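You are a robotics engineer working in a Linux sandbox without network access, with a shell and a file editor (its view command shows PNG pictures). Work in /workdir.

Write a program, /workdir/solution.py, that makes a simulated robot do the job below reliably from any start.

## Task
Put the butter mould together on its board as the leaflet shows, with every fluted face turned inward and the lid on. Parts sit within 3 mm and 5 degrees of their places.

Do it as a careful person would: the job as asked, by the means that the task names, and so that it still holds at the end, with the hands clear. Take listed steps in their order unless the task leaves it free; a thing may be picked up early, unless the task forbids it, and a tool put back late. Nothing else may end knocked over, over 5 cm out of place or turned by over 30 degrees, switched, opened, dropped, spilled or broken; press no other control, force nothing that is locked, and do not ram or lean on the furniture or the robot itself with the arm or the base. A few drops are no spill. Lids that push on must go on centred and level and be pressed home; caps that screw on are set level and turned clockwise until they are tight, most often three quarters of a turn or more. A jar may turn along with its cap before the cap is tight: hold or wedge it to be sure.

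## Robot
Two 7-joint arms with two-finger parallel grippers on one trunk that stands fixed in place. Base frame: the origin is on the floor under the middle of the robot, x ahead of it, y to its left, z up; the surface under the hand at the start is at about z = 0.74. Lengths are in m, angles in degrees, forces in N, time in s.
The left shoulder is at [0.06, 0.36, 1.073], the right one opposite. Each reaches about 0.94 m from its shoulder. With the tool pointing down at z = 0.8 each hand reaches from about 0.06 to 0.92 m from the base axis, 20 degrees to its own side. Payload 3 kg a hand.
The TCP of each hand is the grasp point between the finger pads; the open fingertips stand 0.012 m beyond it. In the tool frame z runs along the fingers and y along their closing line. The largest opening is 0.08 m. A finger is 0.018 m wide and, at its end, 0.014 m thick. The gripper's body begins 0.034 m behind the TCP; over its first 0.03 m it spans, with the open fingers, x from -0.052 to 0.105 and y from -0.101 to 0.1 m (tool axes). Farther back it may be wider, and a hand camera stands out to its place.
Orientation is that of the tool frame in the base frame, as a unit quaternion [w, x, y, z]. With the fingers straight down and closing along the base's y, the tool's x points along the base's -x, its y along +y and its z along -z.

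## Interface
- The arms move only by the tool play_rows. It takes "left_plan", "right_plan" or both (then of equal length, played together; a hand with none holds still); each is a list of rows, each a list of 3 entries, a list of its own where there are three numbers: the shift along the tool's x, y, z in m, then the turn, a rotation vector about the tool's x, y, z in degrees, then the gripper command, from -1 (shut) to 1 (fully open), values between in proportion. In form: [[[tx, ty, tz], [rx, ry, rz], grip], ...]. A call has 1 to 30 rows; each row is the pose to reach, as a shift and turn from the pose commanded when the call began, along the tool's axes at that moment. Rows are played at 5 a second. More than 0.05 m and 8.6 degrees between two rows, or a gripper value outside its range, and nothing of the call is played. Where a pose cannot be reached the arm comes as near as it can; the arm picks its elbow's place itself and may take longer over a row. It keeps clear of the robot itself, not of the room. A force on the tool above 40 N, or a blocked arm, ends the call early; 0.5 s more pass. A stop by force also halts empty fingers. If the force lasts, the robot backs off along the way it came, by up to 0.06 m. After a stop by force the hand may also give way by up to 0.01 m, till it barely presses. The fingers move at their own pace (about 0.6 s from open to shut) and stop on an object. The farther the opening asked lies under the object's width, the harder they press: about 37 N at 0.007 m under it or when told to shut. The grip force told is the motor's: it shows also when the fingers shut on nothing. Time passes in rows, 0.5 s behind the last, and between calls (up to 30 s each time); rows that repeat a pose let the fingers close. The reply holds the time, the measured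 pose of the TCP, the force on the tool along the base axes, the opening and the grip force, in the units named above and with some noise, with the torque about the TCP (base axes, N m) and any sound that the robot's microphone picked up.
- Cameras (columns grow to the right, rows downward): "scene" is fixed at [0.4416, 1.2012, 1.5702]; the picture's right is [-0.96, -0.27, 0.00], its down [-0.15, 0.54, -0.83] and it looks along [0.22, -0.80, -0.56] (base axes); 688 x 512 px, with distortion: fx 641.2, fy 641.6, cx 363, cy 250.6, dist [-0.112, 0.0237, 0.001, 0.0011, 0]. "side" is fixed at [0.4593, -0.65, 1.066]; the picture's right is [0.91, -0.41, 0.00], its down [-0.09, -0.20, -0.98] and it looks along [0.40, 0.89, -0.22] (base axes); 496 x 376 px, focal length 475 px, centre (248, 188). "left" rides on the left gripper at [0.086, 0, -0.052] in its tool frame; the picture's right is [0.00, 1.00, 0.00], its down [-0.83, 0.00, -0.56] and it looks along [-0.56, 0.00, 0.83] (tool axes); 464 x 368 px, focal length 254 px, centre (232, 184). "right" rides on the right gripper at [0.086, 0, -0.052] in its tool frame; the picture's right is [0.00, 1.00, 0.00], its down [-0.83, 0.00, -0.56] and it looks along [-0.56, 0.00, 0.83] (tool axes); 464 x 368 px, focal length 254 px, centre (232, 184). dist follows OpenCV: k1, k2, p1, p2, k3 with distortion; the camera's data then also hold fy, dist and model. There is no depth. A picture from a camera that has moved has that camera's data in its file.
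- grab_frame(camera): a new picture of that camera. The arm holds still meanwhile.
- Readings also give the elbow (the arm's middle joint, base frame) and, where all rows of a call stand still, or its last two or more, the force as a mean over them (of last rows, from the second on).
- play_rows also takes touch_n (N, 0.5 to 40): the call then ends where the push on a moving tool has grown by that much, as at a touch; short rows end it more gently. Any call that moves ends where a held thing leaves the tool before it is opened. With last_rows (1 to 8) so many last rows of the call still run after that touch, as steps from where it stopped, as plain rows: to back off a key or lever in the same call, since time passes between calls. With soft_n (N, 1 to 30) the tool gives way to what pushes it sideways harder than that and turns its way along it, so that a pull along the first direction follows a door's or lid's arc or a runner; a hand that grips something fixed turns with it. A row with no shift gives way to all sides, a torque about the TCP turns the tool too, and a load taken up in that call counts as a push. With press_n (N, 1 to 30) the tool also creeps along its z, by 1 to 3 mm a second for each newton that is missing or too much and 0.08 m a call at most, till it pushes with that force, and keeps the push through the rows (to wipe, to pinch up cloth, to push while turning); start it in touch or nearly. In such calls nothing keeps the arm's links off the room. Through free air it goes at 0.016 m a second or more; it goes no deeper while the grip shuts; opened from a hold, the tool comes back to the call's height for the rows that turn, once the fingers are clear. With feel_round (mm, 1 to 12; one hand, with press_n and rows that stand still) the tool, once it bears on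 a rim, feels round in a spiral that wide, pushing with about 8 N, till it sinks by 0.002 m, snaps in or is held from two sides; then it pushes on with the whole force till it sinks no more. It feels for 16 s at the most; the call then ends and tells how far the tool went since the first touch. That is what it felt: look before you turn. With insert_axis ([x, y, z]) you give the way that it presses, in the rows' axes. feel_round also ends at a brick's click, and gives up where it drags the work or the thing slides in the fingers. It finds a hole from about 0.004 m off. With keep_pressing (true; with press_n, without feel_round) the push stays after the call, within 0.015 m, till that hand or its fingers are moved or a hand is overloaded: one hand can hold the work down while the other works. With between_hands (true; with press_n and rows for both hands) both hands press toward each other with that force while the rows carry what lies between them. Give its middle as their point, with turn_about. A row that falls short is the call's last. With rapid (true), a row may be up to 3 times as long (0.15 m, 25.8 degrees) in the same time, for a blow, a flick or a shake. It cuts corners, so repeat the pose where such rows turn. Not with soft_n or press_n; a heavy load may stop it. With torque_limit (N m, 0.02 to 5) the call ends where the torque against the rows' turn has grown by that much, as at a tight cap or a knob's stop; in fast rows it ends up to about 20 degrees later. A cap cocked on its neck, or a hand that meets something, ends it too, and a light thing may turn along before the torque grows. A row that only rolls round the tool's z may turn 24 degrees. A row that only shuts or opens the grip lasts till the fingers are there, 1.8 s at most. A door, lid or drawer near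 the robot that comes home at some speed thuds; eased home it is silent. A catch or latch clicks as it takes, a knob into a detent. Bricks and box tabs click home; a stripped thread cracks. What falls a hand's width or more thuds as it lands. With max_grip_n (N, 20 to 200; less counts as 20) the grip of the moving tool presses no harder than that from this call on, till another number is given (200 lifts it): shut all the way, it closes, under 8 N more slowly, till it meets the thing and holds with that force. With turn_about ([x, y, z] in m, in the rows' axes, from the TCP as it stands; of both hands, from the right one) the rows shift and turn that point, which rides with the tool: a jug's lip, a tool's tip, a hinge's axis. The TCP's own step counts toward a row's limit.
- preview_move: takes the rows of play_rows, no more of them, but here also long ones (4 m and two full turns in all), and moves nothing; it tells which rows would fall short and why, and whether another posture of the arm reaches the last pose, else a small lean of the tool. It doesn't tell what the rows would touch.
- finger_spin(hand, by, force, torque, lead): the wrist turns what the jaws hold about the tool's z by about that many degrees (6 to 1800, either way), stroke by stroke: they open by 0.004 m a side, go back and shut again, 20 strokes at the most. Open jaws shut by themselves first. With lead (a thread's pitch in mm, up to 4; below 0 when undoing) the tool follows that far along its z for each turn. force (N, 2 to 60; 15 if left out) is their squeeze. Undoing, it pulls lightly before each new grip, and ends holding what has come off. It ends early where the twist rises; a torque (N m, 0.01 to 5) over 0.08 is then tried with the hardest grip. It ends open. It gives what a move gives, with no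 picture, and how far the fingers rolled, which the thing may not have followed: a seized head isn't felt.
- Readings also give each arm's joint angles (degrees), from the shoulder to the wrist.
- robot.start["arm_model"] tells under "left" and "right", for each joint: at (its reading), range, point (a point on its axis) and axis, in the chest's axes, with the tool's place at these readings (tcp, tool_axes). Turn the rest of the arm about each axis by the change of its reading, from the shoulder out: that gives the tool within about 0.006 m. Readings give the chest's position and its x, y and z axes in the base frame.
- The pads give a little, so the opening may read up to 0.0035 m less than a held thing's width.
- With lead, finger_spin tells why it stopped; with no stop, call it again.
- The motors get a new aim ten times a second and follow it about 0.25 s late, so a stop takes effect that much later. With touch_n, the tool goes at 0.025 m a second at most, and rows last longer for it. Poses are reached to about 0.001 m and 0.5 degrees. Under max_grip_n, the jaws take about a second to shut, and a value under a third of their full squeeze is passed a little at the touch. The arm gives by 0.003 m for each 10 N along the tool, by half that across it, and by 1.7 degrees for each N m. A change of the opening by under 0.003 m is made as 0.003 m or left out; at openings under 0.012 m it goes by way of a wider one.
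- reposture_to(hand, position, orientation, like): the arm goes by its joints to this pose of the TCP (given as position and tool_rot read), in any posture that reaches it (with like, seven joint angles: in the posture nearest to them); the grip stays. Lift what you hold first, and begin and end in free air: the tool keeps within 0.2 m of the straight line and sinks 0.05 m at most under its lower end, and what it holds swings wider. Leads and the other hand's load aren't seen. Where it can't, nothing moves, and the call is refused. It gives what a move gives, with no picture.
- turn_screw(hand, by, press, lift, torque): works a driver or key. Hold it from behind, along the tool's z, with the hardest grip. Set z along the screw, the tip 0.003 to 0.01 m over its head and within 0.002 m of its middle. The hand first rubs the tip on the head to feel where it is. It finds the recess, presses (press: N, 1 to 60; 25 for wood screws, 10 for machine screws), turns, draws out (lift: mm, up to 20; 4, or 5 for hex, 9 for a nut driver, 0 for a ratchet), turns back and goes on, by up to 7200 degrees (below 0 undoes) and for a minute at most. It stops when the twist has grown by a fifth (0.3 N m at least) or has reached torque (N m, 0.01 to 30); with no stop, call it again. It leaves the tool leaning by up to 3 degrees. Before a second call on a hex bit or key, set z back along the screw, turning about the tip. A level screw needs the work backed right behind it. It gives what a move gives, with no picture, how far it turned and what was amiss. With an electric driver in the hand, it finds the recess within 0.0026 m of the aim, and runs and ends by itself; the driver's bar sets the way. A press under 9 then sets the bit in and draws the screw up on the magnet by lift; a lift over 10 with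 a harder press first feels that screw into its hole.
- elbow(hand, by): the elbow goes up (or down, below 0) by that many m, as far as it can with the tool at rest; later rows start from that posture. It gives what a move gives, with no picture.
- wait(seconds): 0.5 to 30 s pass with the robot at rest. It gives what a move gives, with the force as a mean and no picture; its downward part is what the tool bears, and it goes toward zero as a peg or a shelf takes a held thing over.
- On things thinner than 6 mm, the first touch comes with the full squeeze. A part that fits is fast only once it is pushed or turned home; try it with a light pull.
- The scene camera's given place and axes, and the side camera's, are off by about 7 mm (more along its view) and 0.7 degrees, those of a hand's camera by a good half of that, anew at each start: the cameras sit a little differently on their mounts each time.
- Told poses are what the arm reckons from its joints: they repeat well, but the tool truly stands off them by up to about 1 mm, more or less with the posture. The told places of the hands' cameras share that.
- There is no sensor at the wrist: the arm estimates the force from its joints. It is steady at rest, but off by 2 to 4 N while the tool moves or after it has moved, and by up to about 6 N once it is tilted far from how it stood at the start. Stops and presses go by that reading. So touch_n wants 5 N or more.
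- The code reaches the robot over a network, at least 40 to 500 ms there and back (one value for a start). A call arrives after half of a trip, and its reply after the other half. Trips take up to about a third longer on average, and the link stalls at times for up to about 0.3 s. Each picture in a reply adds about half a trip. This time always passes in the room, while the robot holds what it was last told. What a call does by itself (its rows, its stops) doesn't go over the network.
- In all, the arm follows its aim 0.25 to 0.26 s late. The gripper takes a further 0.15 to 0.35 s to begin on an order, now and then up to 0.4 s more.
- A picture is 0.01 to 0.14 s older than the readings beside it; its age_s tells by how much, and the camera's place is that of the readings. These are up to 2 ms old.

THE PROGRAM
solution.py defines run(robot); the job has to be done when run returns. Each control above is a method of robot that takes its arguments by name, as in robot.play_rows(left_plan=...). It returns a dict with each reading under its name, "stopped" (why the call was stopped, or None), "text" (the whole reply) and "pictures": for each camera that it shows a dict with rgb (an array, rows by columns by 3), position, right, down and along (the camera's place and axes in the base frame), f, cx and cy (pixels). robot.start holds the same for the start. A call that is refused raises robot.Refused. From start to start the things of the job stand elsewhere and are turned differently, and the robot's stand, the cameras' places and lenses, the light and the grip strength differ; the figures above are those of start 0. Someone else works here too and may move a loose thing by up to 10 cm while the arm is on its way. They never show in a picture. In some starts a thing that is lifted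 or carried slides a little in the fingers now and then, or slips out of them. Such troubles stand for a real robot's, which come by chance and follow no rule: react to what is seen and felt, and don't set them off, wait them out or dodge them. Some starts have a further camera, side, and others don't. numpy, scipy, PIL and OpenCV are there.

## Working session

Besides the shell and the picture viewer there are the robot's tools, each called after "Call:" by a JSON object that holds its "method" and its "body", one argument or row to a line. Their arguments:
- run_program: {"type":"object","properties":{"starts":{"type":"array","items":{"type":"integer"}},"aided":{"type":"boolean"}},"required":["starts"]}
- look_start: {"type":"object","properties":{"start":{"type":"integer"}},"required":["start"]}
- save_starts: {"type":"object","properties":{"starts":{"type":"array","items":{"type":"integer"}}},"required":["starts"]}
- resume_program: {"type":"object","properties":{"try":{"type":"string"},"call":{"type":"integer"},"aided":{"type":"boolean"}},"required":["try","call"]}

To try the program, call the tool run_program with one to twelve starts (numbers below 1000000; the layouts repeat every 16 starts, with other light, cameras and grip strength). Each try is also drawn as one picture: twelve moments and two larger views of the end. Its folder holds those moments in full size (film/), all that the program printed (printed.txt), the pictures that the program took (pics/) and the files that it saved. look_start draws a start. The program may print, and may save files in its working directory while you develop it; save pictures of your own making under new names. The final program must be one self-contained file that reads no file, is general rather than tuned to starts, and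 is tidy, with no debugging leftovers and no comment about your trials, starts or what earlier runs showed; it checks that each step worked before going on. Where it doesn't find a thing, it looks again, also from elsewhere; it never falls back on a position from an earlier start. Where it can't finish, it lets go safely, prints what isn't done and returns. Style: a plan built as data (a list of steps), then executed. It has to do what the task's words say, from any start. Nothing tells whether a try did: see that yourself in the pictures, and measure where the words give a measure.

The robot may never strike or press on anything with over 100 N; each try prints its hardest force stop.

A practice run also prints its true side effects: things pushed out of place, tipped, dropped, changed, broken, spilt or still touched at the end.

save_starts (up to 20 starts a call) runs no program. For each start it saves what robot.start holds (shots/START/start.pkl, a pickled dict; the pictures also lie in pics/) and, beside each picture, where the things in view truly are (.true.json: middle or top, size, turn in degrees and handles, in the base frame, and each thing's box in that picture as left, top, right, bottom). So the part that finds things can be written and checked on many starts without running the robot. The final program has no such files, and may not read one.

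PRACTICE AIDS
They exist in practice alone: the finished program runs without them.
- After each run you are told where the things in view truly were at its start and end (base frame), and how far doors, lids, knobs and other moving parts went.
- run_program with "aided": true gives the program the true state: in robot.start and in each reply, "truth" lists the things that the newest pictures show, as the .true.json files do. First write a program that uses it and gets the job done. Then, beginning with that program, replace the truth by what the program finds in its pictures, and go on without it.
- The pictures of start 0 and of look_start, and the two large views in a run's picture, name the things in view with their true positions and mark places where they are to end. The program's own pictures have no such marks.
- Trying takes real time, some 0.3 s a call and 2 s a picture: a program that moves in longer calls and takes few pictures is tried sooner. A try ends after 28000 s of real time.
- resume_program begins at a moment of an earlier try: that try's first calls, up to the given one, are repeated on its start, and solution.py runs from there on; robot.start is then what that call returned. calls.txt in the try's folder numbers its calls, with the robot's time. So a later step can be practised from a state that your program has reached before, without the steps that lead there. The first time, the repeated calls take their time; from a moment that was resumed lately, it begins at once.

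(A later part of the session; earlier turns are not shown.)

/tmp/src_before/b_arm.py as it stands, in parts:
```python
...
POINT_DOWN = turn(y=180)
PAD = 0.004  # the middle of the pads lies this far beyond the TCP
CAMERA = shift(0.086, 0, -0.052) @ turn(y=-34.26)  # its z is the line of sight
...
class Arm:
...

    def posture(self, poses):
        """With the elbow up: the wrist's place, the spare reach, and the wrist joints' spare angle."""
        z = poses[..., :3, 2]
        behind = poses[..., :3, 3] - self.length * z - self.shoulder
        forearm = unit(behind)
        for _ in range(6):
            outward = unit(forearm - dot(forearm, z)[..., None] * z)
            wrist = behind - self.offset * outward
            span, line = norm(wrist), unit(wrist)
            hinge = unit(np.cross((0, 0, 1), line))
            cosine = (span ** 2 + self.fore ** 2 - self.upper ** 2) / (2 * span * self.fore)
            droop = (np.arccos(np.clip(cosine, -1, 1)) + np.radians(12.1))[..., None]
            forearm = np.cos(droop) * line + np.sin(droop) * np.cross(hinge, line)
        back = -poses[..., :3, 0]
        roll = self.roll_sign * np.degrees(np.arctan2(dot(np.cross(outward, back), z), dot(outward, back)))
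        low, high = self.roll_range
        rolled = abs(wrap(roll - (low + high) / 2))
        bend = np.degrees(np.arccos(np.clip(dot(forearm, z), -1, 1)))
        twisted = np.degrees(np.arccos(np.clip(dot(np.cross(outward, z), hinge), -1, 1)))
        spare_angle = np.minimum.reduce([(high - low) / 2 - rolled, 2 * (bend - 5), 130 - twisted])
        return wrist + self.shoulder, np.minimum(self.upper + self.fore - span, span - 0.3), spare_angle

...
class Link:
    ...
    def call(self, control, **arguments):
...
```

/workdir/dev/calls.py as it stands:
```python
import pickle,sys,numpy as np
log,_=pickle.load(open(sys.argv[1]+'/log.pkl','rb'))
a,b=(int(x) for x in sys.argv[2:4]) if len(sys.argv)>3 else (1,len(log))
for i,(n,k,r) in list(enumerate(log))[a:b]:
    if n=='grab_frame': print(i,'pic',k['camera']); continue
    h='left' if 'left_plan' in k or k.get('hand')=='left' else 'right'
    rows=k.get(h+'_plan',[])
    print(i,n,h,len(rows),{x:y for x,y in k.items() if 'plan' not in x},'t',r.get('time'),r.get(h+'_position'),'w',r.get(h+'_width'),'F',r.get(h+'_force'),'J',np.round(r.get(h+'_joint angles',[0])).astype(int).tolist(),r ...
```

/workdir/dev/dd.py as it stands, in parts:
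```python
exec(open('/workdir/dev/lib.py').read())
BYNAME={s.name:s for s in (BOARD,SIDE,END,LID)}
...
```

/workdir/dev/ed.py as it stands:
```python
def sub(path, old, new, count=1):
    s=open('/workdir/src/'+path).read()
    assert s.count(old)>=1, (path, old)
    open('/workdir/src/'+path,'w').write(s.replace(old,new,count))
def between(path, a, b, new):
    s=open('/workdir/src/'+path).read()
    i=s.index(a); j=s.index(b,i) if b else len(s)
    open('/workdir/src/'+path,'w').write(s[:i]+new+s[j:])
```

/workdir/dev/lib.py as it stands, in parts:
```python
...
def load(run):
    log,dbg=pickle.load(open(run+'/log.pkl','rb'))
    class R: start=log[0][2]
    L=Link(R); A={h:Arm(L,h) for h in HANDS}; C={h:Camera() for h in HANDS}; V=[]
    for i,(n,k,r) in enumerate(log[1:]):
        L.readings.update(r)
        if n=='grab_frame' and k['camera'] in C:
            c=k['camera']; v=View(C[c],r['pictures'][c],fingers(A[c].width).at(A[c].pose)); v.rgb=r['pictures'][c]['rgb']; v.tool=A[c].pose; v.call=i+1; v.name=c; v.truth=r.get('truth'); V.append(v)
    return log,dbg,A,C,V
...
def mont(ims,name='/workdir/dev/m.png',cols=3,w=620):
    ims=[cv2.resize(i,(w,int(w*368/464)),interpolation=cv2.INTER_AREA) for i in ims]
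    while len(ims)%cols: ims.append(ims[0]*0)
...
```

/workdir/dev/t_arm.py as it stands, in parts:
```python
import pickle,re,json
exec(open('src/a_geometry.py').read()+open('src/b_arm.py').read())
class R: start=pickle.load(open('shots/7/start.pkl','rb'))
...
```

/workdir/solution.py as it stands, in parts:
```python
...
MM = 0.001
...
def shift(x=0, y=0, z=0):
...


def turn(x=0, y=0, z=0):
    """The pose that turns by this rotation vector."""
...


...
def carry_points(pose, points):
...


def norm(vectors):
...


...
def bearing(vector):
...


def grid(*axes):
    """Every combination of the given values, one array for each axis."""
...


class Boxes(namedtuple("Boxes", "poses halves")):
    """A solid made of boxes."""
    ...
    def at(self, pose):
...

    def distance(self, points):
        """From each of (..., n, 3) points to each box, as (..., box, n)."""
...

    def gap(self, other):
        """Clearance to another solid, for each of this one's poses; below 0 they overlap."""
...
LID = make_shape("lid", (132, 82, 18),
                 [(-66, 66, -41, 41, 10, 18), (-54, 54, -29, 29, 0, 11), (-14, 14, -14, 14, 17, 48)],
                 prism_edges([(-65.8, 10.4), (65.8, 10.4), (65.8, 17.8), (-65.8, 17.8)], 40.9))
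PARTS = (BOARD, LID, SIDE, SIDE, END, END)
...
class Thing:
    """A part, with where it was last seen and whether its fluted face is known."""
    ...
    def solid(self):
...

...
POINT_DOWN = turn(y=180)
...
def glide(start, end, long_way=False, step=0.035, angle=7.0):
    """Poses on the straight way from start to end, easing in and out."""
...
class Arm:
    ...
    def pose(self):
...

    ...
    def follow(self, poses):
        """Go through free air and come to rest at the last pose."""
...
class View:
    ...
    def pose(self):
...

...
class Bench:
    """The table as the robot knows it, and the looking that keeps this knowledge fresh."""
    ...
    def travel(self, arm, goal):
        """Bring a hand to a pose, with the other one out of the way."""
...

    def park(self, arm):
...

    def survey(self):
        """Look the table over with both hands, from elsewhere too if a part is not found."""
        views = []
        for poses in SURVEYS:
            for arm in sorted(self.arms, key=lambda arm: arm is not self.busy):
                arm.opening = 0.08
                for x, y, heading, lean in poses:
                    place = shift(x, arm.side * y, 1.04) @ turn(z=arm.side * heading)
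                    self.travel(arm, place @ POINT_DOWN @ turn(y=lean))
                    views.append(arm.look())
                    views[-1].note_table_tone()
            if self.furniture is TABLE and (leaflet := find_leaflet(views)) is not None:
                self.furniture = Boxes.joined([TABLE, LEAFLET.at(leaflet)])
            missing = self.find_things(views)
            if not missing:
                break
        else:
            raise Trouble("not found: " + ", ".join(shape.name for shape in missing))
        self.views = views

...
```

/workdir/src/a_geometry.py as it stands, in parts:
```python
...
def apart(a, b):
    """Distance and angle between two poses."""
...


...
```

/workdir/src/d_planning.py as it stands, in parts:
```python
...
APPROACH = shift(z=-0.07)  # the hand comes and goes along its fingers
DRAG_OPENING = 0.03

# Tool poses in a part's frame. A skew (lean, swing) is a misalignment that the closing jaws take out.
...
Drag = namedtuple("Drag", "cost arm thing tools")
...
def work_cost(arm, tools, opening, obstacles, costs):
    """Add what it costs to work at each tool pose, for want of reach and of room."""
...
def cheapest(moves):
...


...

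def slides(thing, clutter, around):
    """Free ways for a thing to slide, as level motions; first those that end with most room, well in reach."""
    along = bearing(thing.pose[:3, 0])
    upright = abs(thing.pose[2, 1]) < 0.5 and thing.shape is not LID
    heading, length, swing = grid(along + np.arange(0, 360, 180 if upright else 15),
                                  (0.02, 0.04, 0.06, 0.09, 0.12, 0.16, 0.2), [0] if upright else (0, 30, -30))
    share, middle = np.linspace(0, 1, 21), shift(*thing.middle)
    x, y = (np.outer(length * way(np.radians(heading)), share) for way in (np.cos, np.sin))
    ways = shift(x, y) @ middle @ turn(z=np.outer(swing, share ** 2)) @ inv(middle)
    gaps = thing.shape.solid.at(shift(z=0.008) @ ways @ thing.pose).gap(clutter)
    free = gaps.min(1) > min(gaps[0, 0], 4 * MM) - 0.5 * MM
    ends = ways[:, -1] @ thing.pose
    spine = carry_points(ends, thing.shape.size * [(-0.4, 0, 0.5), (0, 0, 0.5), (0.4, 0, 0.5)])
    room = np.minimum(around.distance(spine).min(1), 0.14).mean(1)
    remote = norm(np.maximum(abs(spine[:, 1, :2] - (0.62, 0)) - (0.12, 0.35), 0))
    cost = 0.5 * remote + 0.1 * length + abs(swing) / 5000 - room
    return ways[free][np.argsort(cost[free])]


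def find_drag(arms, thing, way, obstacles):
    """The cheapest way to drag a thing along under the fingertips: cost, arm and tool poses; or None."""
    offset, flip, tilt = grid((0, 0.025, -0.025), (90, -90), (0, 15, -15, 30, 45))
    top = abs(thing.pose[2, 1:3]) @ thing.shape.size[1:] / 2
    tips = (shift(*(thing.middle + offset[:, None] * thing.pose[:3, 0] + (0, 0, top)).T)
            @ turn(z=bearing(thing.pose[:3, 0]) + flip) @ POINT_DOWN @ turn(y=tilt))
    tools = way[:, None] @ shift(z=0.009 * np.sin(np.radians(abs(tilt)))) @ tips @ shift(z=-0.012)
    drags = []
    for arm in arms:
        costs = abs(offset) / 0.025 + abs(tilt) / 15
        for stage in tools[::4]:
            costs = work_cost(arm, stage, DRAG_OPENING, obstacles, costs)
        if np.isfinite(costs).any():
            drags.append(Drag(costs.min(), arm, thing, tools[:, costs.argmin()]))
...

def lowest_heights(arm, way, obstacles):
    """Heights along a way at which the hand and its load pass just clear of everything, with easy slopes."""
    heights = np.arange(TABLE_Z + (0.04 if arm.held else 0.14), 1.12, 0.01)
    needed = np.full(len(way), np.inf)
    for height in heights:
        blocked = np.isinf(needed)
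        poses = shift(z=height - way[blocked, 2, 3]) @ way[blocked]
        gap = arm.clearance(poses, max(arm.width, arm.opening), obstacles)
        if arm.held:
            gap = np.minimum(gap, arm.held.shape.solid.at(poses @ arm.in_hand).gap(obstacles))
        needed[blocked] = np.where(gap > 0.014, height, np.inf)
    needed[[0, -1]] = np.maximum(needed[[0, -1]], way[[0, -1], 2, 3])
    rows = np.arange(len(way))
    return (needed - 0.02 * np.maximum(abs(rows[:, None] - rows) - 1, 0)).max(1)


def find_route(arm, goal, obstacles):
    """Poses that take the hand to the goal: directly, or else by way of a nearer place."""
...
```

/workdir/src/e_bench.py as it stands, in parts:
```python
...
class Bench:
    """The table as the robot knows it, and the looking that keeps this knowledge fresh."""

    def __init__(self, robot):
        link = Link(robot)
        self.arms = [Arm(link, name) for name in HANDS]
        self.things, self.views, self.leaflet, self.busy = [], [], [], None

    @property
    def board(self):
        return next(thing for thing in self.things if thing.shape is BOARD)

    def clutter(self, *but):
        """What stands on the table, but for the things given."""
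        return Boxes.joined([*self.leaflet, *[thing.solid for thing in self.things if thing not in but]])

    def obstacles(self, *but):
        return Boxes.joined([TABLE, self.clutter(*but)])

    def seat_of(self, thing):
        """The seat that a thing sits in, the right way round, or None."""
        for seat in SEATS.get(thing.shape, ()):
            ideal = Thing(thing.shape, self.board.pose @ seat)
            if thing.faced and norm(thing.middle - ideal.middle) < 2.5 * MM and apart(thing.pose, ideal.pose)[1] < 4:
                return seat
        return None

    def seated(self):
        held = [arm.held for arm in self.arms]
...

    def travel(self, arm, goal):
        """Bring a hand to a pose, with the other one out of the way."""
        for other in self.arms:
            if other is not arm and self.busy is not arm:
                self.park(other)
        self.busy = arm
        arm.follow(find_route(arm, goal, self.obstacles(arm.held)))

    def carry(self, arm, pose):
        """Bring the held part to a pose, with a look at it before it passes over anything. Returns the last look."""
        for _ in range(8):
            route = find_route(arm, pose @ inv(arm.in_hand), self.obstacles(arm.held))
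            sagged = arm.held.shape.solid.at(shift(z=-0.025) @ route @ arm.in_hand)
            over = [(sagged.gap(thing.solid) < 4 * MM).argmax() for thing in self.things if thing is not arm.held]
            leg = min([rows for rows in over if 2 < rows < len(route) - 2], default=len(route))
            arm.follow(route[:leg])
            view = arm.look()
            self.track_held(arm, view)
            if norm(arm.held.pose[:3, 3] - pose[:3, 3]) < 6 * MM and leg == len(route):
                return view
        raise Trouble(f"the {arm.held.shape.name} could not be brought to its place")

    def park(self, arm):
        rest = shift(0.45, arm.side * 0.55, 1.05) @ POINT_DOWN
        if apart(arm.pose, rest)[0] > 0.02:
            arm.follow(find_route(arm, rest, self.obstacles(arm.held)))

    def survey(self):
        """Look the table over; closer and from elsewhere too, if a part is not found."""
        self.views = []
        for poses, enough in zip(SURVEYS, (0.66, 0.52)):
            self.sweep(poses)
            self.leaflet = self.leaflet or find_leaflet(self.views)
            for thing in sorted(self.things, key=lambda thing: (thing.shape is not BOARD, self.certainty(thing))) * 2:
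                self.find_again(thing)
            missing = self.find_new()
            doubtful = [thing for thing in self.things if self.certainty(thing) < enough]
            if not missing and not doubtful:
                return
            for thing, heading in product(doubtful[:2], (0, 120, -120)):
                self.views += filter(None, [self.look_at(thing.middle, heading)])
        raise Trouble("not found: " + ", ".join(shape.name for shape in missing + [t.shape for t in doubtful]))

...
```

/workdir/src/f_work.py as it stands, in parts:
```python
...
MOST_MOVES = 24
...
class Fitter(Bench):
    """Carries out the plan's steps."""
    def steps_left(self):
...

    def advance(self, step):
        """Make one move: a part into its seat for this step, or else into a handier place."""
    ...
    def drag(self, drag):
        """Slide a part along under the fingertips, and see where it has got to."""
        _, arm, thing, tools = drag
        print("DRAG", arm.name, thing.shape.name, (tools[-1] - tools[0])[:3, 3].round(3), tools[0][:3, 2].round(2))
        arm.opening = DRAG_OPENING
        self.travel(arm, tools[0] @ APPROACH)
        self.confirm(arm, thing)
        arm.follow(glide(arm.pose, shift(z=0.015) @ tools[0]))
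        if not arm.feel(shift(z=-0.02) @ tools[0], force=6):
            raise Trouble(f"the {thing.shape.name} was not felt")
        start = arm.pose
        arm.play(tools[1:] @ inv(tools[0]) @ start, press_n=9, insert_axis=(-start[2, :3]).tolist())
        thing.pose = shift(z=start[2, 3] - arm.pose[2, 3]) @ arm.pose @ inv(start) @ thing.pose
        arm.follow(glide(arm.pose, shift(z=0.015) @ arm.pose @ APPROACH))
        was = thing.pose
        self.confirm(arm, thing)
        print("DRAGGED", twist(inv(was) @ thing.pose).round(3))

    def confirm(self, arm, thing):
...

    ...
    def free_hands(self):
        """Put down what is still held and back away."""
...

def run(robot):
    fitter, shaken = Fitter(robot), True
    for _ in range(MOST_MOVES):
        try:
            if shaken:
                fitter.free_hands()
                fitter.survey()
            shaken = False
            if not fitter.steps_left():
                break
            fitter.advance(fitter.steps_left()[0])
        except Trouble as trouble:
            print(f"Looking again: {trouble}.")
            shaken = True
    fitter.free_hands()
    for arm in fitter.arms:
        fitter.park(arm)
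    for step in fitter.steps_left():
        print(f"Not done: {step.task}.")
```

```bash
cd /workdir && python3 - <<'EOF'
exec(open('/workdir/dev/ed.py').read())
between('d_planning.py','def slides(','def lowest_heights(','''def slides(thing, clutter, around):
    """Free ways for a thing to slide, as shifts; first those that end with most room around it, well in reach."""
    upright = abs(thing.pose[2, 1]) < 0.5 and thing.shape is not LID
    heading, length = grid(bearing(thing.pose[:3, 0]) + np.arange(0, 360, 180 if upright else 15),
                           (0.02, 0.04, 0.06, 0.09, 0.12, 0.16, 0.2))
    ways = shift(*[np.outer(length * way(np.radians(heading)), np.linspace(0, 1, 21)) for way in (np.cos, np.sin)])
    gaps = thing.shape.solid.at(shift(z=0.008) @ ways @ thing.pose).gap(clutter)
    free = gaps.min(1) > min(gaps[0, 0], 4 * MM) - 0.5 * MM
    spine = carry_points(ways[:, -1] @ thing.pose, thing.shape.size * [(-0.4, 0, 0.5), (0, 0, 0.5), (0.4, 0, 0.5)])
    room = np.minimum(around.distance(spine).min(1), 0.14).mean(1)
    remote = norm(np.maximum(abs(spine[:, 1, :2] - (0.62, 0)) - (0.12, 0.35), 0))
    return ways[free][np.argsort((0.5 * remote + 0.1 * length - room)[free])]


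def find_drag(arms, thing, way, obstacles):
    """The cheapest way to drag a thing along under the shut fingertips, or None."""
    along, heading, tilt = grid((0, 0.2, -0.2, 0.44, -0.44), range(0, 360, 30), (0, 15, -15, 30, 45))
    top = abs(thing.pose[2, 1:3]) @ thing.shape.size[1:] / 2 + 0.009 * np.sin(np.radians(abs(tilt)))
    spots = shift(*(thing.middle + np.outer(along * thing.shape.size[0], thing.pose[:3, 0])).T) @ shift(z=top)
    tools = way[:, None] @ (spots @ turn(z=bearing(thing.pose[:3, 0]) + heading) @ POINT_DOWN @ turn(y=tilt)
                            @ shift(z=-0.012))
    drags = []
    for arm in arms:
        costs = abs(along) * 8 + abs(tilt) / 15
        for stage in tools[::4]:
            costs = work_cost(arm, stage, 0, obstacles, costs)
        if np.isfinite(costs).any():
            drags.append(Drag(costs.min(), arm, thing, tools[:, costs.argmin()]))
    return cheapest(drags)


''')
sub('d_planning.py','DRAG_OPENING = 0.03\n','')
sub('f_work.py','''        arm.opening = DRAG_OPENING
        self.travel(arm, tools[0] @ APPROACH)
        self.confirm(arm, thing)
        arm.follow(glide(arm.pose, shift(z=0.015) @ tools[0]))
''','''        arm.opening = 0
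        self.travel(arm, shift(z=0.015) @ tools[0] @ APPROACH)
        self.confirm(arm, thing)
        arm.follow(glide(arm.pose, shift(z=0.015) @ tools[0]))
''')
between('f_work.py','def run(robot):',None,'''def finish(fitter):
    """Work until the plan is done or too much has gone wrong."""
    shaken = True
    for _ in range(MOST_MOVES):
        try:
            if shaken:
                fitter.free_hands()
                fitter.survey()
            shaken = False
            if not fitter.steps_left():
                return
            fitter.advance(fitter.steps_left()[0])
        except Trouble as trouble:
            print(f"Looking again: {trouble}.")
            shaken = True


def run(robot):
    fitter = Fitter(robot)
    finish(fitter)
    try:
        fitter.free_hands()
        for arm in fitter.arms:
            fitter.park(arm)
    except Trouble as trouble:
        print(f"The hands are not back at rest: {trouble}.")
    for step in fitter.steps_left():
        print(f"Not done: {step.task}.")
''')
EOF
cat > dev/mkresume.py <<'EOF'
# builds solution.py with the remembered state of a recorded drop (development only)
import pickle,sys,glob,numpy as np
n=sys.argv[1]
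log,dbg=pickle.load(open(f'/workdir/runs/012_start{n}/log.pkl','rb'))
L=lambda a:np.asarray(a).tolist()
st=dict(things=[(s,L(p),bool(f)) for s,p,f in dbg['things']],mounts={k:L(v) for k,v in dbg['mounts'].items()},tones={k:L(v) for k,v in dbg['tones'].items()},leaf=[L(a[1:]) for a in dbg['furniture']])
src=''.join(open(f).read() for f in sorted(glob.glob('/workdir/src/[a-z]_*.py')))
src+=f'''

_ST={st!r}
_init=Bench.__init__
def _i(self,robot):
    _init(self,robot)
    names={{s.name:s for s in PARTS}}
    self.things=[Thing(names[s],np.array(p),f) for s,p,f in _ST['things']]
    self.leaflet=[Boxes(*map(np.array,_ST['leaf']))]
    for a in self.arms: a.camera.mount=np.array(_ST['mounts'][a.name]); a.camera.tones=list(_ST['tones'][a.name])
    self.busy=min(self.arms,key=lambda a:abs(a.pose[1,3]))
Bench.__init__=_i
'''+open('/workdir/dev/hook.py').read()
open('/workdir/solution.py','w').write(src); print('call',dbg['call']-1)
EOF
OMP_NUM_THREADS=1 python3 dev/t_rec.py 18; python3 dev/mkresume.py 17; head -3 runs/012_start17/calls.txt; sed -n 52,56p runs/012_start17/calls.txt | cut -c1-150
```

```text
18 9 ['board 0.78/2', 'lid 0.99/0', 'long  0.91/1S', 'long  0.89/1S', 'short 0.83/173?', 'short 0.89/1S']
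no way was found to get at the short end 2 s
call 53
1 3.6 s play_rows
2 6.8 s play_rows
3 7.0 s grab_frame
52 142.9 s play_rows
53 145.7 s play_rows
54 147.3 s play_rows
55 149.2 s play_rows
56 153.8 s play_rows
```

Call:
{"method": "resume_program", "body": {
  "try": "012_start17",
  "call": 53
}}

```text
start 17: the program ran to its end; ended at 855 s after 265 calls; force stops 0; side effects: none; picture: runs/013_start17/film.png
truly, at the start (base frame, m): mould board middle [0.791, -0.039, 0.75], turned 70.0 degrees; long mould side middle [0.769, 0.241, 0.767], turned -85.0 degrees; long mould side middle [0.84, -0.327, 0.767], turned 87.0 degrees; short mould end middle [0.76, -0.341, 0.764], turned -37.0 degrees; short mould end middle [0.607, 0.076, 0.764], turned 144.0 degrees; mould lid middle [0.864, 0.251, 0.764], turned 107.0 degrees
truly, at the end (base frame, m): mould board middle [0.789, -0.042, 0.75], turned 70.0 degrees; long mould side middle [0.824, -0.054, 0.781], turned -110.0 degrees; long mould side middle [0.756, -0.029, 0.781], turned 70.0 degrees; short mould end middle [0.769, -0.099, 0.784], turned 160.0 degrees; short mould end middle [0.811, 0.016, 0.784], turned -20.0 degrees; mould lid middle [0.79, -0.043, 0.822], turned -110.0 degrees
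DRAG left long side [-0.102 -0.063  0.   ] [ 0. -0. -1.]
DRAGGED [-1.000e-03 -0.000e+00  2.000e-03  4.000e-03  3.347e+00  1.300e-02]
MOVE right long side 29.2 0.054 STAGE [1. 0. 0.]
Looking again: the long side slipped out of the right hand.
MOVE right long side 30.8 0.054 STAGE [ 1. -1.  0.]
HELD [ 6.  -0.2  0.4 -0.2 -0.  -0.3] MOVE right long side 7.5 0.012 HELD [ 0.9  0.4  0.4 -0.1 -0.6  0.2] HELD [-0.3 -1.1 -1.2  0.1 -0.1 -0.4] HELD [-0.2  0.1  0.2  0.   0.3  0.1] SEAT False [-1.   0.2 -0.3] INSPECT [array([-0.5,  0.1, -0.3])] 0.92
MOVE right short end 0.1 0.012 HELD [ 1.5  0.1  0.2 -0.  -0.4 -0. ] HELD [ 0.4  0.1  0.5 -0.  -0.1  0.1] HELD [-0.8 -0.5 -1.4  0.1  1.2 -0.3] HELD [ 0.4 -0.3  0.4  0.1 -1.6 -0.3] SEAT False [ 1.2  0.6 -0. ] INSPECT [array([ 0.6,  0.3, -0.5])] 1.0
MOVE right short end 39.7 0.048 STAGE [1. 1. 0.]
HELD [ 0.4  0.5 -0.2 -0.   0.2  0.7] MOVE left short end 18.9 0.012 STAGE [0. 0. 1.]
Looking again: the short end slipped out of the left hand.
MOVE right short end 30.2 0.048 STAGE [ 1. -0.  0.]
HELD [-2.8 -4.   0.7 -0.1  0.3  3.2] MOVE right short end 7.0 0.012 HELD [-0.8  0.3 -0.9  0.   0.6  0. ] HELD [ 0.   0.4  0.2  0.   0.2 -0. ] HELD [-0.   0.1  0.5  0.  -0.3  0. ] SEAT False [-0.5  0.2 -0.9] INSPECT [array([-0.5, -0.1, -0.3])] 0.93
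MOVE left lid 0.8 0.028 HELD [-0.7 -0.1 -0.7  0.2  0.8  0.3] HELD [ 0.1  0.1  0.3  0.  -0.2 -0.1] Looking again: the left hand fell short by 94 mm and 11 degrees.
MOVE right lid 0.2 0.028 Looking again: the lid is not where it was.
MOVE right lid 0.2 0.028 HELD [-0.1 -0.2 -1.1 -0.1  0.2 -0. ] HELD [-0.   0.4 -0.1 -0.1  0.  -0.1] HELD [ 0.1  0.1 -0.  -0.1 -0.   0.1] HELD [-0.4 -0.2 -0.1  0.1  0.5  0.2] HELD [-0.1  0.4  0.2  0.2 -0.   0. ] SEAT False [-0.6 -0.3 -1.1] INSPECT [array([-0.7, -0.7, -0.7])] 1.0
```

View /workdir/runs/013_start17/film.png

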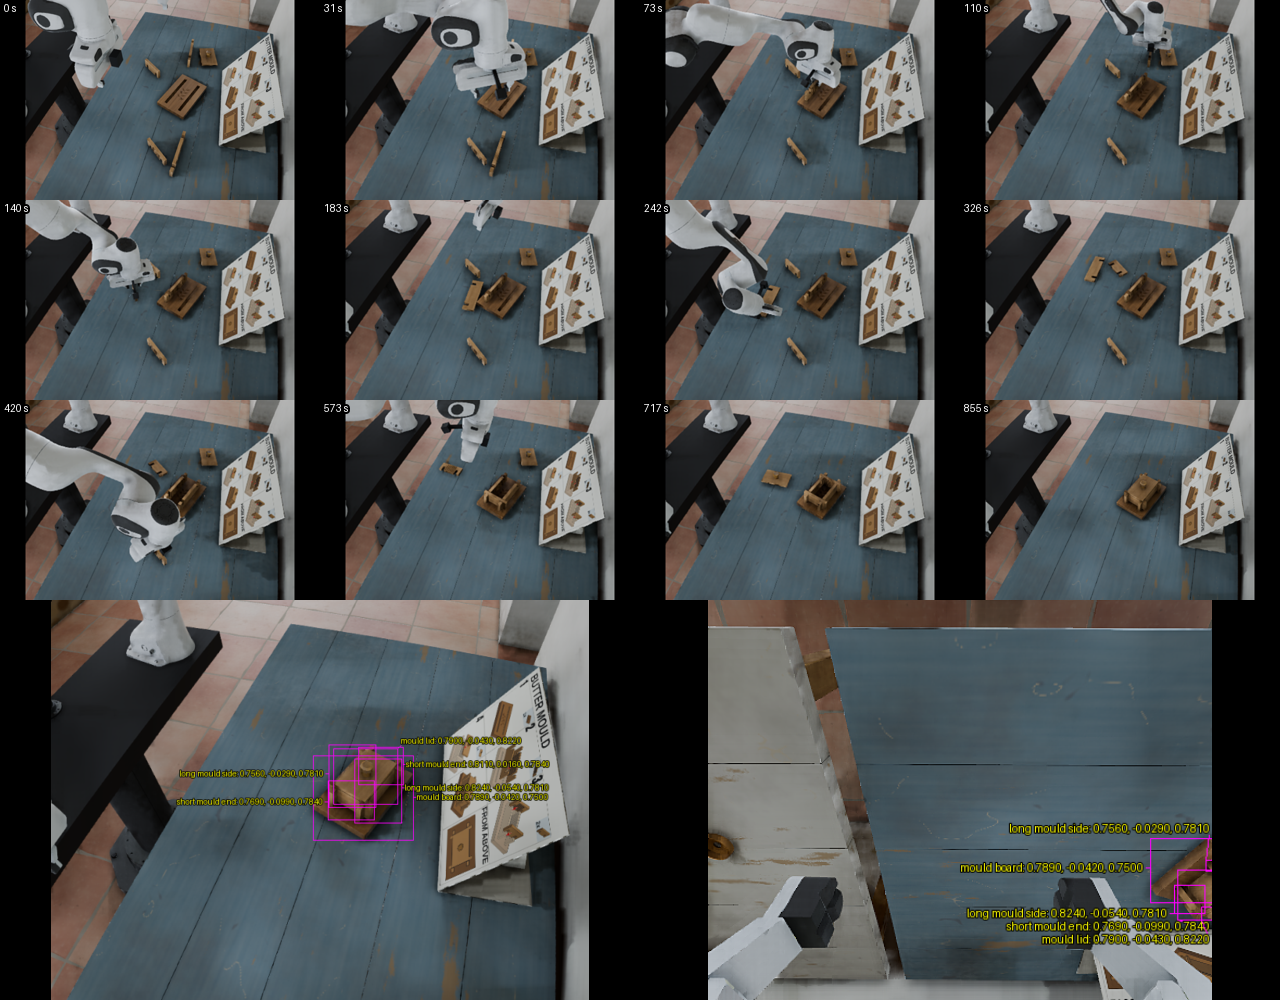

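```bash
cd /workdir && python3 dev/calls.py runs/013_start17 | cut -c1-200 | awk 'NR>=16 && NR<=40'; echo; python3 dev/calls.py runs/013_start17 | cut -c1-200 | awk 'NR>=165 && NR<=215'
```

```text
16 play_rows left 4 {} t 184.7 [0.6606, 0.0805, 1.0396] w 0.08 F [-0.4, 0.0, 0.1] J [33, 32, -13, 76, 12, 87, 18]  
17 pic left
18 play_rows left 12 {} t 203.0 [0.6589, -0.0727, 0.848] w 0.0 F [-0.1, -1.3, 1.3] J [42, 50, -8, 77, 7, 54, 4]  
19 pic left
20 play_rows left 5 {} t 204.8 [0.6592, -0.0733, 0.7799] w 0.0 F [1.4, -0.9, 1.3] J [41, 57, -6, 75, 8, 49, 4]  
21 play_rows left 10 {'touch_n': 6} t 206.8 [0.659, -0.0741, 0.7642] w 0.0 F [0.3, -1.4, 1.2] J [40, 58, -6, 74, 8, 48, 4] stopped in row 7 (left hand): the force on the tool changed by as much as was
22 play_rows left 20 {'press_n': 9, 'insert_axis': [0.0009809908007087159, 0.0038799187179050848, 0.9999919919118311]} t 211.5 [0.5583, -0.1368, 0.7644] w 0.0 F [2.4, 1.6, 8.1] J [50, 52, -6, 87, 7, 4
23 play_rows left 6 {} t 213.3 [0.5562, -0.1358, 0.8445] w 0.0 F [0.5, -1.8, 1.7] J [50, 43, -6, 90, 6, 48, 13]  
24 play_rows left 2 {} t 214.4 [0.5578, -0.1362, 0.8495] w 0.0 F [0.7, -0.9, 1.1] J [50, 42, -6, 90, 5, 48, 14]  
25 pic left
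26 play_rows left 22 {} t 229.4 [0.4586, 0.5065, 1.0353] w 0.0 F [-0.1, -1.4, 1.3] J [16, -23, -36, 144, -15, 56, -10]  
27 play_rows left 4 {} t 230.8 [0.4504, 0.55, 1.0501] w 0.0 F [1.9, -1.4, 0.3] J [15, -23, -39, 141, -17, 59, -13]  
28 play_rows right 22 {} t 235.9 [0.5536, -0.2165, 0.8712] w 0.0797 F [-0.3, -2.1, 0.4] J [22, 14, -11, 134, 57, 39, 55]  
29 play_rows right 4 {} t 237.3 [0.5532, -0.2173, 0.8181] w 0.0797 F [-0.3, -2.8, 0.1] J [23, 22, -11, 132, 66, 37, 47]  
30 pic right
31 play_rows right 18 {'touch_n': 8} t 241.8 [0.5544, -0.1836, 0.7577] w 0.0797 F [-0.6, -2.3, 1.4] J [23, 32, -6, 127, 74, 32, 42]  
32 pic right
33 play_rows right 4 {} t 243.8 [0.5545, -0.1836, 0.7578] w 0.0534 F [-0.6, -2.3, 1.5] J [23, 32, -6, 127, 74, 32, 42]  
34 play_rows right 2 {} t 244.8 [0.5546, -0.1834, 0.7727] w 0.0534 F [-0.9, -2.3, -0.6] J [24, 30, -7, 128, 72, 33, 44]  
35 play_rows right 22 {} t 249.9 [0.5522, -0.1056, 0.8701] w 0.0534 F [-1.9, -3.1, -1.4] J [13, 20, 6, 129, 78, 45, -73]  
36 play_rows right 14 {} t 253.1 [0.5491, -0.0617, 0.8921] w 0.0181 F [-2.0, -4.4, 0.3] J [12, 21, 8, 127, 87, 52, -142] stopped in row 13 (right hand): the held thing left the tool; the commanded pos
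37 play_rows right 4 {} t 254.9 [0.5492, -0.0617, 0.892] w 0.03 F [-2.0, -4.0, -0.1] J [12, 21, 8, 127, 87, 52, -143]  
38 play_rows right 5 {} t 256.5 [0.549, -0.1225, 0.9271] w 0.03 F [-1.3, -3.1, -0.9] J [8, 14, 4, 132, 80, 58, -140]  
39 play_rows right 22 {} t 262.2 [0.6999, -0.4203, 1.04] w 0.08 F [0.0, 0.1, -0.7] J [12, 26, -18, 87, -3, 79, -44]  
40 play_rows right 1 {} t 263.0 [0.6998, -0.4201, 1.0401] w 0.08 F [-0.1, 0.2, -0.6] J [12, 26, -18, 87, -3, 79, -44]  

165 play_rows right 8 {} t 640.9 [0.6119, -0.086, 0.8434] w 0.0422 F [1.2, -2.1, 0.7] J [-29, 84, 73, 78, -32, 91, -110]  
166 pic right
167 play_rows right 20 {'touch_n': 8} t 645.8 [0.5652, -0.0586, 0.798] w 0.0422 F [0.3, -2.1, 1.9] J [-30, 83, 68, 89, -31, 80, -109]  
168 pic right
169 play_rows right 4 {} t 648.0 [0.5651, -0.0584, 0.7981] w 0.0116 F [0.2, -2.2, 2.2] J [-30, 83, 68, 89, -31, 80, -109]  
170 play_rows right 2 {} t 649.0 [0.5648, -0.0586, 0.8138] w 0.0116 F [0.5, -2.5, 0.0] J [-31, 82, 69, 90, -30, 80, -108]  
171 play_rows right 12 {} t 652.1 [0.709, -0.014, 0.8909] w 0.0116 F [0.4, -1.0, -0.1] J [-14, 62, 61, 82, -59, 64, -100]  
172 pic right
173 play_rows right 7 {} t 654.6 [0.773, 0.0064, 0.8795] w 0.0116 F [0.2, -0.4, -1.2] J [-1, 64, 50, 71, -78, 59, -93]  
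174 pic right
175 play_rows right 7 {} t 656.8 [0.8077, 0.0168, 0.863] w 0.0116 F [-0.5, -0.4, -1.0] J [8, 68, 42, 62, -87, 57, -90]  
176 pic right
177 play_rows right 2 {} t 658.1 [0.8082, 0.0166, 0.8558] w 0.0116 F [0.6, 0.0, -1.8] J [8, 68, 41, 61, -88, 57, -88]  
178 play_rows right 14 {'touch_n': 10} t 661.5 [0.8079, 0.0166, 0.8004] w 0.0116 F [0.8, 0.4, 2.4] J [10, 75, 40, 57, -92, 54, -86]  
179 play_rows right 4 {} t 663.3 [0.8077, 0.0172, 0.7982] w 0.0236 F [0.3, 0.0, -1.4] J [10, 75, 40, 57, -91, 54, -87]  
180 play_rows right 5 {} t 665.0 [0.7658, 0.0313, 0.852] w 0.0236 F [0.7, -0.3, -0.6] J [7, 63, 41, 72, -89, 57, -81]  
181 play_rows right 22 {} t 670.0 [0.7881, -0.0072, 0.8801] w 0.08 F [-1.2, -2.2, -0.1] J [-4, 70, 56, 60, -56, 62, -12]  
182 play_rows right 4 {} t 671.5 [0.7887, -0.0109, 0.8758] w 0.08 F [-1.1, -1.7, 0.6] J [-4, 71, 55, 58, -53, 62, -7]  
183 pic right
184 play_rows right 22 {} t 677.0 [0.4493, -0.5492, 1.0503] w 0.08 F [0.2, -0.4, -0.1] J [-134, 46, 116, 138, -43, 72, 8]  
185 play_rows right 2 {} t 678.1 [0.4502, -0.5496, 1.0506] w 0.08 F [0.3, -0.8, -0.9] J [-134, 46, 116, 138, -43, 72, 8]  
186 play_rows left 22 {} t 683.5 [0.751, 0.3184, 0.8986] w 0.058 F [0.5, -0.7, 0.0] J [140, -47, -127, 99, -55, 50, -88]  
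187 play_rows left 9 {} t 685.9 [0.8458, 0.2451, 0.8522] w 0.058 F [0.1, -1.3, -0.1] J [158, -68, -128, 69, -66, 57, -125]  
188 pic left
189 play_rows left 19 {'touch_n': 8} t 690.5 [0.8631, 0.2497, 0.7841] w 0.058 F [-2.1, -2.6, 1.2] J [162, -78, -130, 58, -68, 55, -128]  
190 pic left
191 play_rows left 4 {} t 692.8 [0.8632, 0.2501, 0.7844] w 0.0274 F [-1.8, -2.3, 1.2] J [162, -78, -130, 58, -68, 55, -128]  
192 play_rows left 2 {} t 693.8 [0.863, 0.2501, 0.7989] w 0.0274 F [0.3, -1.7, -1.2] J [161, -76, -129, 59, -68, 56, -128]  
193 play_rows left 9 {} t 696.3 [0.8327, 0.1324, 0.8696] w 0.0274 F [-0.6, -1.4, -0.5] J [164, -74, -118, 64, -72, 63, -134]  
194 pic left
195 play_rows left 4 {} t 697.9 [0.8266, 0.107, 0.8699] w 0.0274 F [-0.3, -0.1, -1.8] J [164, -78, -111, 64, -80, 67, -135]  
196 pic left
197 play_rows left 9 {} t 699.8 [0.8187, 0.0783, 0.8697] w 0.0274 F [0.1, -1.0, -1.5] J [164, -91, -91, 63, -100, 78, -137]  
198 play_rows left 6 {} t 700.6 [0.8178, 0.077, 0.8705] w 0.0274 F [0.0, -0.9, -1.0] J [164, -91, -91, 63, -100, 78, -137]  
199 play_rows left 6 {} t 701.5 [0.8173, 0.0758, 0.87] w 0.0274 F [-1.1, -1.0, -1.4] J [164, -91, -91, 63, -100, 78, -137]  
200 play_rows left 22 {} t 706.6 [0.5495, -0.0015, 0.8057] w 0.0274 F [0.9, -0.6, -1.3] J [162, -82, -101, 99, -86, 93, -11]  
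201 play_rows left 16 {'touch_n': 6} t 708.6 [0.5495, -0.0016, 0.7847] w 0.0274 F [-0.7, -0.4, -1.6] J [162, -83, -103, 98, -87, 91, -11] stopped in row 7 (left hand): the force on the tool changed by
202 play_rows left 4 {} t 710.5 [0.5494, -0.0015, 0.7843] w 0.0394 F [-1.0, -0.7, -0.4] J [162, -83, -103, 98, -87, 91, -11]  
203 play_rows left 6 {} t 712.3 [0.5506, -0.0197, 0.852] w 0.0394 F [0.2, -1.7, -0.4] J [164, -81, -96, 96, -84, 98, -11]  
204 play_rows left 20 {} t 716.9 [0.6976, 0.4201, 1.0403] w 0.0794 F [0.4, -1.4, -0.9] J [126, -69, -86, 82, -72, 111, -11]  
205 pic left
206 play_rows left 19 {} t 721.5 [0.7909, 0.2507, 1.0397] w 0.0794 F [0.3, -0.5, 0.1] J [148, -73, -88, 69, -85, 100, -82]  
207 pic left
208 play_rows left 22 {} t 726.8 [0.6686, 0.0906, 1.0414] w 0.0794 F [-0.5, 0.5, 1.0] J [157, -72, -86, 72, -63, 108, 46]  
209 play_rows left 4 {} t 728.2 [0.6599, 0.0799, 1.0396] w 0.0794 F [-0.3, -1.2, 0.4] J [158, -72, -87, 72, -61, 107, 54]  
210 pic left
211 play_rows left 20 {} t 733.1 [0.4487, 0.5502, 1.0474] w 0.0794 F [-0.2, -1.1, 0.4] J [65, -82, -66, 135, -66, 100, 24]  
212 play_rows right 14 {} t 736.5 [0.7, -0.4204, 1.0396] w 0.08 F [0.3, -2.1, 0.3] J [-50, 45, 68, 84, -47, 93, -19]  
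213 pic right
214 play_rows right 19 {} t 741.2 [0.7903, -0.2504, 1.0388] w 0.08 F [0.6, -0.2, 0.4] J [-29, 57, 71, 70, -63, 86, -86]  
215 pic right
```

```bash
cd /workdir && python3 dev/calls.py runs/013_start17 | cut -c1-260 | awk '(NR>=116 && NR<=136) || (NR>=217 && NR<=226)'; cat > dev/pics.py <<'EOF'
exec(open('/workdir/dev/lib.py').read())
log,_=pickle.load(open(sys.argv[1]+'/log.pkl','rb'))
ims=[]
for i in map(int,sys.argv[2:]):
    im=next(iter(log[i][2]['pictures'].values()))['rgb'].copy(); cv2.putText(im,str(i),(5,25),0,.8,(255,255,0),2); ims.append(im)
mont(ims,cols=min(3,len(ims)),w=520)
EOF
```

```text
116 play_rows right 4 {} t 490.1 [0.6109, 0.1131, 0.7576] w 0.0471 F [-0.3, 0.7, -1.9] J [35, 60, 17, 76, -61, 60, -57]  
117 play_rows right 2 {} t 491.1 [0.6112, 0.1132, 0.7728] w 0.0471 F [0.5, 1.3, -1.9] J [35, 58, 17, 77, -61, 60, -58]  
118 play_rows right 20 {} t 495.7 [0.5592, 0.044, 0.8361] w 0.0471 F [0.5, -3.2, 1.3] J [-11, 72, 56, 78, -6, 78, -115]  
119 pic right
120 play_rows right 10 {'touch_n': 6} t 498.6 [0.5605, 0.0447, 0.8161] w 0.0471 F [1.0, -3.0, 5.3] J [-9, 74, 55, 76, -7, 78, -116]  
121 play_rows right 4 {} t 500.2 [0.5605, 0.0446, 0.815] w 0.0591 F [1.3, -1.6, 2.1] J [-10, 74, 55, 77, -7, 78, -116]  
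122 play_rows right 6 {} t 502.0 [0.6093, 0.0161, 0.8554] w 0.0591 F [-0.3, -3.3, 0.7] J [-8, 74, 55, 64, -6, 88, -117]  
123 play_rows right 22 {} t 512.6 [0.5026, -0.3587, 0.9848] w 0.0591 F [0.5, -1.2, 0.7] J [-48, -3, 45, 132, 11, 67, -60]  
124 play_rows right 13 {} t 515.8 [0.451, -0.5495, 1.0511] w 0.0591 F [0.0, -0.8, 0.1] J [-63, -22, 36, 141, 15, 59, -38]  
125 play_rows left 22 {} t 521.3 [0.5516, 0.2126, 0.9139] w 0.042 F [0.6, 0.0, 1.3] J [47, 27, -47, 118, 57, 84, -122]  
126 play_rows left 9 {} t 523.9 [0.583, 0.1069, 0.872] w 0.042 F [0.5, 0.2, 0.4] J [37, 41, -32, 104, 72, 92, -148]  
127 pic left
128 play_rows left 20 {'touch_n': 8} t 528.8 [0.5525, 0.0521, 0.8364] w 0.042 F [0.0, 0.2, -0.4] J [42, 42, -29, 107, 76, 86, -149]  
129 pic left
130 play_rows left 4 {} t 531.2 [0.5526, 0.0523, 0.8364] w 0.0118 F [-0.1, 0.2, -0.4] J [42, 42, -29, 107, 76, 86, -149]  
131 play_rows left 2 {} t 532.2 [0.5526, 0.0523, 0.8513] w 0.0116 F [0.2, 0.1, 1.9] J [43, 40, -30, 107, 75, 86, -148]  
132 play_rows left 22 {} t 535.8 [0.581, 0.0664, 0.8299] w 0.0 F [0.9, 0.3, 0.1] J [50, 44, -37, 104, 73, 80, -70] stopped in row 16 (left hand): the held thing left the tool; the commanded pose is now the measured one 
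133 play_rows left 4 {} t 537.4 [0.581, 0.0664, 0.8297] w 0.012 F [1.0, 0.2, -0.1] J [50, 44, -37, 104, 73, 80, -70]  
134 play_rows left 6 {} t 539.3 [0.6068, 0.1113, 0.8775] w 0.012 F [0.1, -1.0, -0.4] J [46, 41, -40, 102, 68, 85, -69]  
135 play_rows left 16 {} t 543.1 [0.6998, 0.4197, 1.0401] w 0.08 F [-0.1, -0.3, 0.2] J [45, 44, -66, 86, 27, 84, -62]  
136 pic left
217 play_rows right 4 {} t 747.9 [0.6599, -0.0796, 1.0393] w 0.08 F [0.5, -2.3, 2.6] J [-18, 49, 65, 75, -33, 92, 43]  
218 pic right
219 play_rows right 22 {} t 756.5 [0.5482, 0.0057, 0.8539] w 0.058 F [-0.1, -0.7, 0.5] J [-20, 60, 68, 107, -66, 68, -24]  
220 pic right
221 play_rows right 4 {} t 758.7 [0.5483, 0.0057, 0.854] w 0.07 F [-0.1, -0.5, 0.5] J [-20, 59, 68, 107, -66, 68, -24]  
222 play_rows right 5 {} t 760.4 [0.5471, 0.012, 0.9234] w 0.07 F [-0.4, -1.2, 0.0] J [-22, 55, 75, 106, -61, 74, -26]  
223 play_rows right 19 {} t 765.2 [0.6999, -0.4208, 1.0404] w 0.08 F [0.0, -0.5, 0.7] J [-50, 46, 69, 84, -48, 94, -19]  
224 pic right
225 play_rows right 19 {} t 770.0 [0.7901, -0.2495, 1.0402] w 0.08 F [-0.6, 0.3, -0.7] J [-30, 59, 74, 70, -65, 88, -85]  
226 pic right
```

```bash
cd /workdir && python3 dev/pics.py runs/013_start17 32 127 129 218 220 215
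```

```text
(no output)
```

View /workdir/dev/m.png

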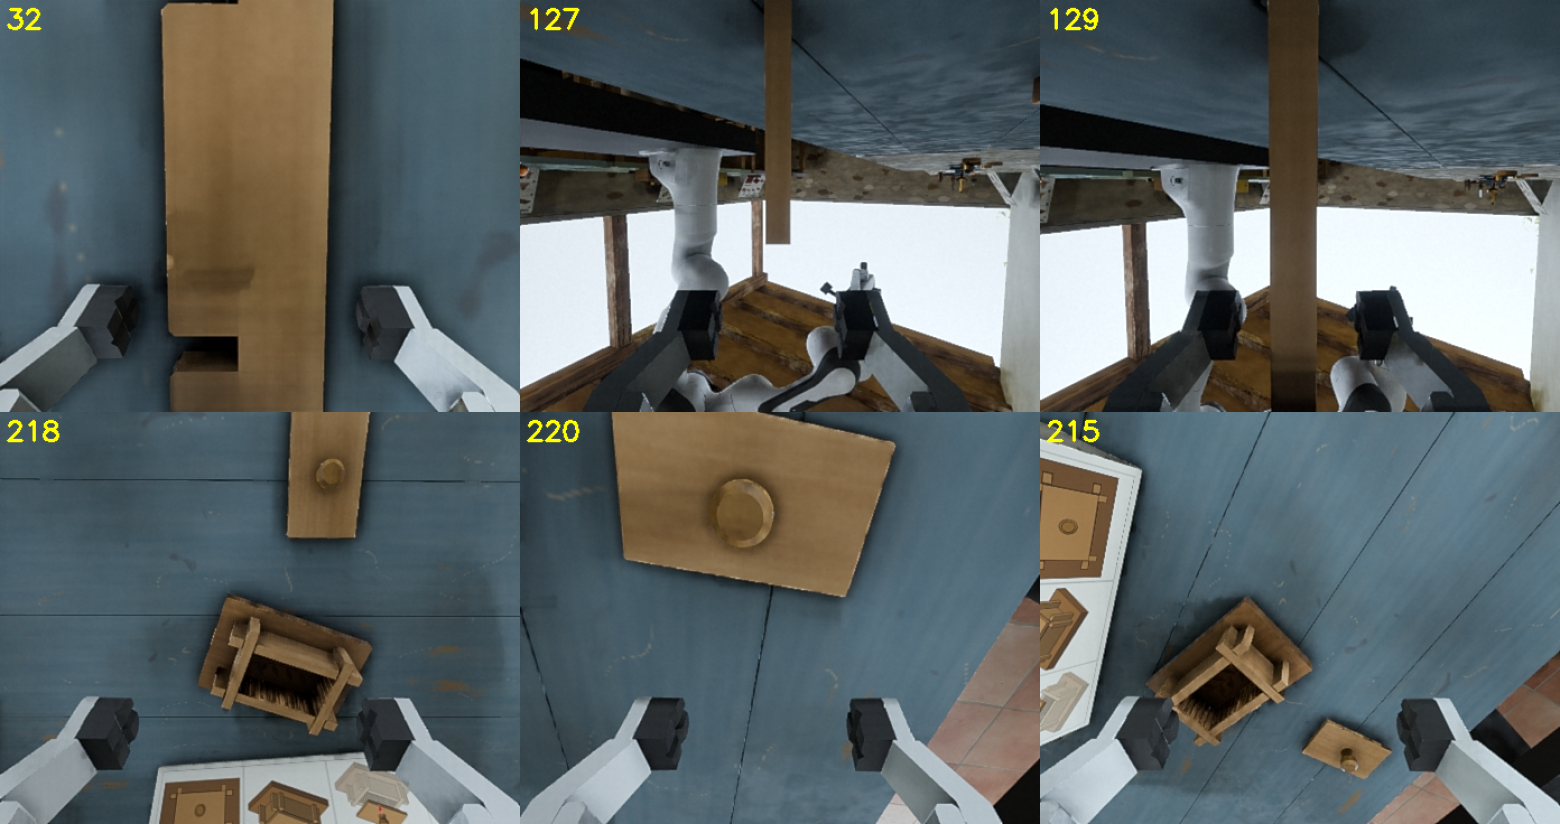

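```bash
cd /workdir && python3 - <<'EOF'
exec(open('/workdir/dev/ed.py').read())
sub('b_arm.py','''    def posture(self, poses):''','''    @property
    def contorted(self):
        """Whether the elbow has swung far from where the reach is reckoned with it."""
        swing, _, upper_roll = self.link.readings[self.name + "_joint angles"][:3]
        return abs(swing) > 90 or abs(upper_roll) > 50

    def straighten(self):
        """Bring the elbow back up, with the hand in free air."""
        readings = self.link.readings
        self.link.call("reposture_to", hand=self.name, position=readings[self.name + "_position"],
                       orientation=readings[self.name + "_tool_rot"], like=ELBOW_UP)

    def posture(self, poses):''')
sub('b_arm.py','''PAD = 0.004''','''ELBOW_UP = [0, 10, 0, 110, 0, 60, 0]
PAD = 0.004''')
between('e_bench.py','    def travel(self, arm, goal):','    def carry(','''    def travel(self, arm, goal):
        """Bring a hand to a pose, with the other one out of the way."""
        for other in self.arms:
            if arm.contorted and not arm.held if other is arm else self.busy is not arm:
                self.park(other)
        self.busy = arm
        arm.follow(find_route(arm, goal, self.obstacles(arm.held)))

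''')
between('e_bench.py','    def park(self, arm):','    def survey(','''    def park(self, arm):
        rest = shift(0.62, arm.side * 0.58, 1.05) @ POINT_DOWN
        if apart(arm.pose, rest)[0] > 0.02:
            arm.follow(find_route(arm, rest, self.obstacles(arm.held)))
        if arm.contorted:
            arm.straighten()

''')
EOF
python3 dev/mkresume.py 22
```

```text
call 42
```

Call:
{"method": "resume_program", "body": {
  "try": "012_start22",
  "call": 42
}}

```text
start 22: the program ran to its end; ended at 395 s after 123 calls; force stops 0; side effects: none; picture: runs/014_start22/film.png
truly, at the start (base frame, m): mould board middle [0.724, 0.127, 0.75], turned 92.0 degrees; long mould side middle [0.757, 0.403, 0.767], turned -80.0 degrees; long mould side middle [0.789, -0.144, 0.767], turned 118.0 degrees; short mould end middle [0.656, -0.165, 0.764], turned 98.0 degrees; short mould end middle [0.584, 0.117, 0.764], turned -85.0 degrees; mould lid middle [0.884, 0.412, 0.764], turned 89.0 degrees
truly, at the end (base frame, m): mould board middle [0.723, 0.128, 0.75], turned 92.0 degrees; long mould side middle [0.76, 0.129, 0.781], turned -88.0 degrees; long mould side middle [0.688, 0.126, 0.781], turned 92.0 degrees; short mould end middle [0.726, 0.066, 0.784], turned -178.0 degrees; short mould end middle [0.722, 0.189, 0.784], turned 2.0 degrees; mould lid middle [0.725, 0.127, 0.822], turned 92.0 degrees; seal middle [0.71, -0.78, 0.747], turned -90.0 degrees
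MOVE right long side 24.2 0.054 STAGE [ 1. -0.  0.]
HELD [-0.  -5.  -0.1 -0.1 -0.2  3.7] HELD [-0.5 -0.5  0.9 -0.2  0.1 -0.5] MOVE right long side 6.1 0.012 HELD [-1.  -0.8 -3.3  0.  -0.7  0.2] HELD [-0.4  0.1 -0.3 -0.1  0.2 -0.1] HELD [ 0.3  0.2  0.2 -0.  -0.3 -0. ] HELD [-0.   0.3  0.4 -0.  -0.3 -0.1] SEAT False [0.9 0.2 1.1] INSPECT [array([ 0.7,  0.2, -0. ])] 0.76
MOVE right short end 0.1 0.012 HELD [ 0.4  0.2 -0.3 -0.1 -0.7  0.1] HELD [ 0.2  0.2  0.6 -0.   0.5  0. ] HELD [-0.  -0.1  0.6 -0.   0.7 -0. ] SEAT False [ 0.1 -0.2  0.2] INSPECT [array([ 0.1, -0.2,  0.1])] 0.89
MOVE left short end 1.9 0.012 HELD [-0.1  0.1  1.7 -0.1  0.6  0. ] HELD [-0.   0.3  0.6 -0.2  0.3  0.1] HELD [ 0.5  0.1 -1.3 -0.1 -0.8  0. ] SEAT False [-0.3 -0.4  0.2] INSPECT [array([-0.5, -0.2,  0.1])] 0.95
MOVE left lid 0.8 0.028 HELD [ 0.1  0.3 -0.7 -0.5 -0.2  0.4] HELD [-0.1  0.  -0.1 -0.3  0.1 -0.2] HELD [-0.2 -0.6 -0.2  0.5  0.5  0.2] HELD [ 0.1  0.6 -0.1 -0.2 -0.2 -0.2] SEAT False [-1.  -0.8 -0.8] INSPECT [array([-0.9, -1.2, -0.4])] 0.99
```

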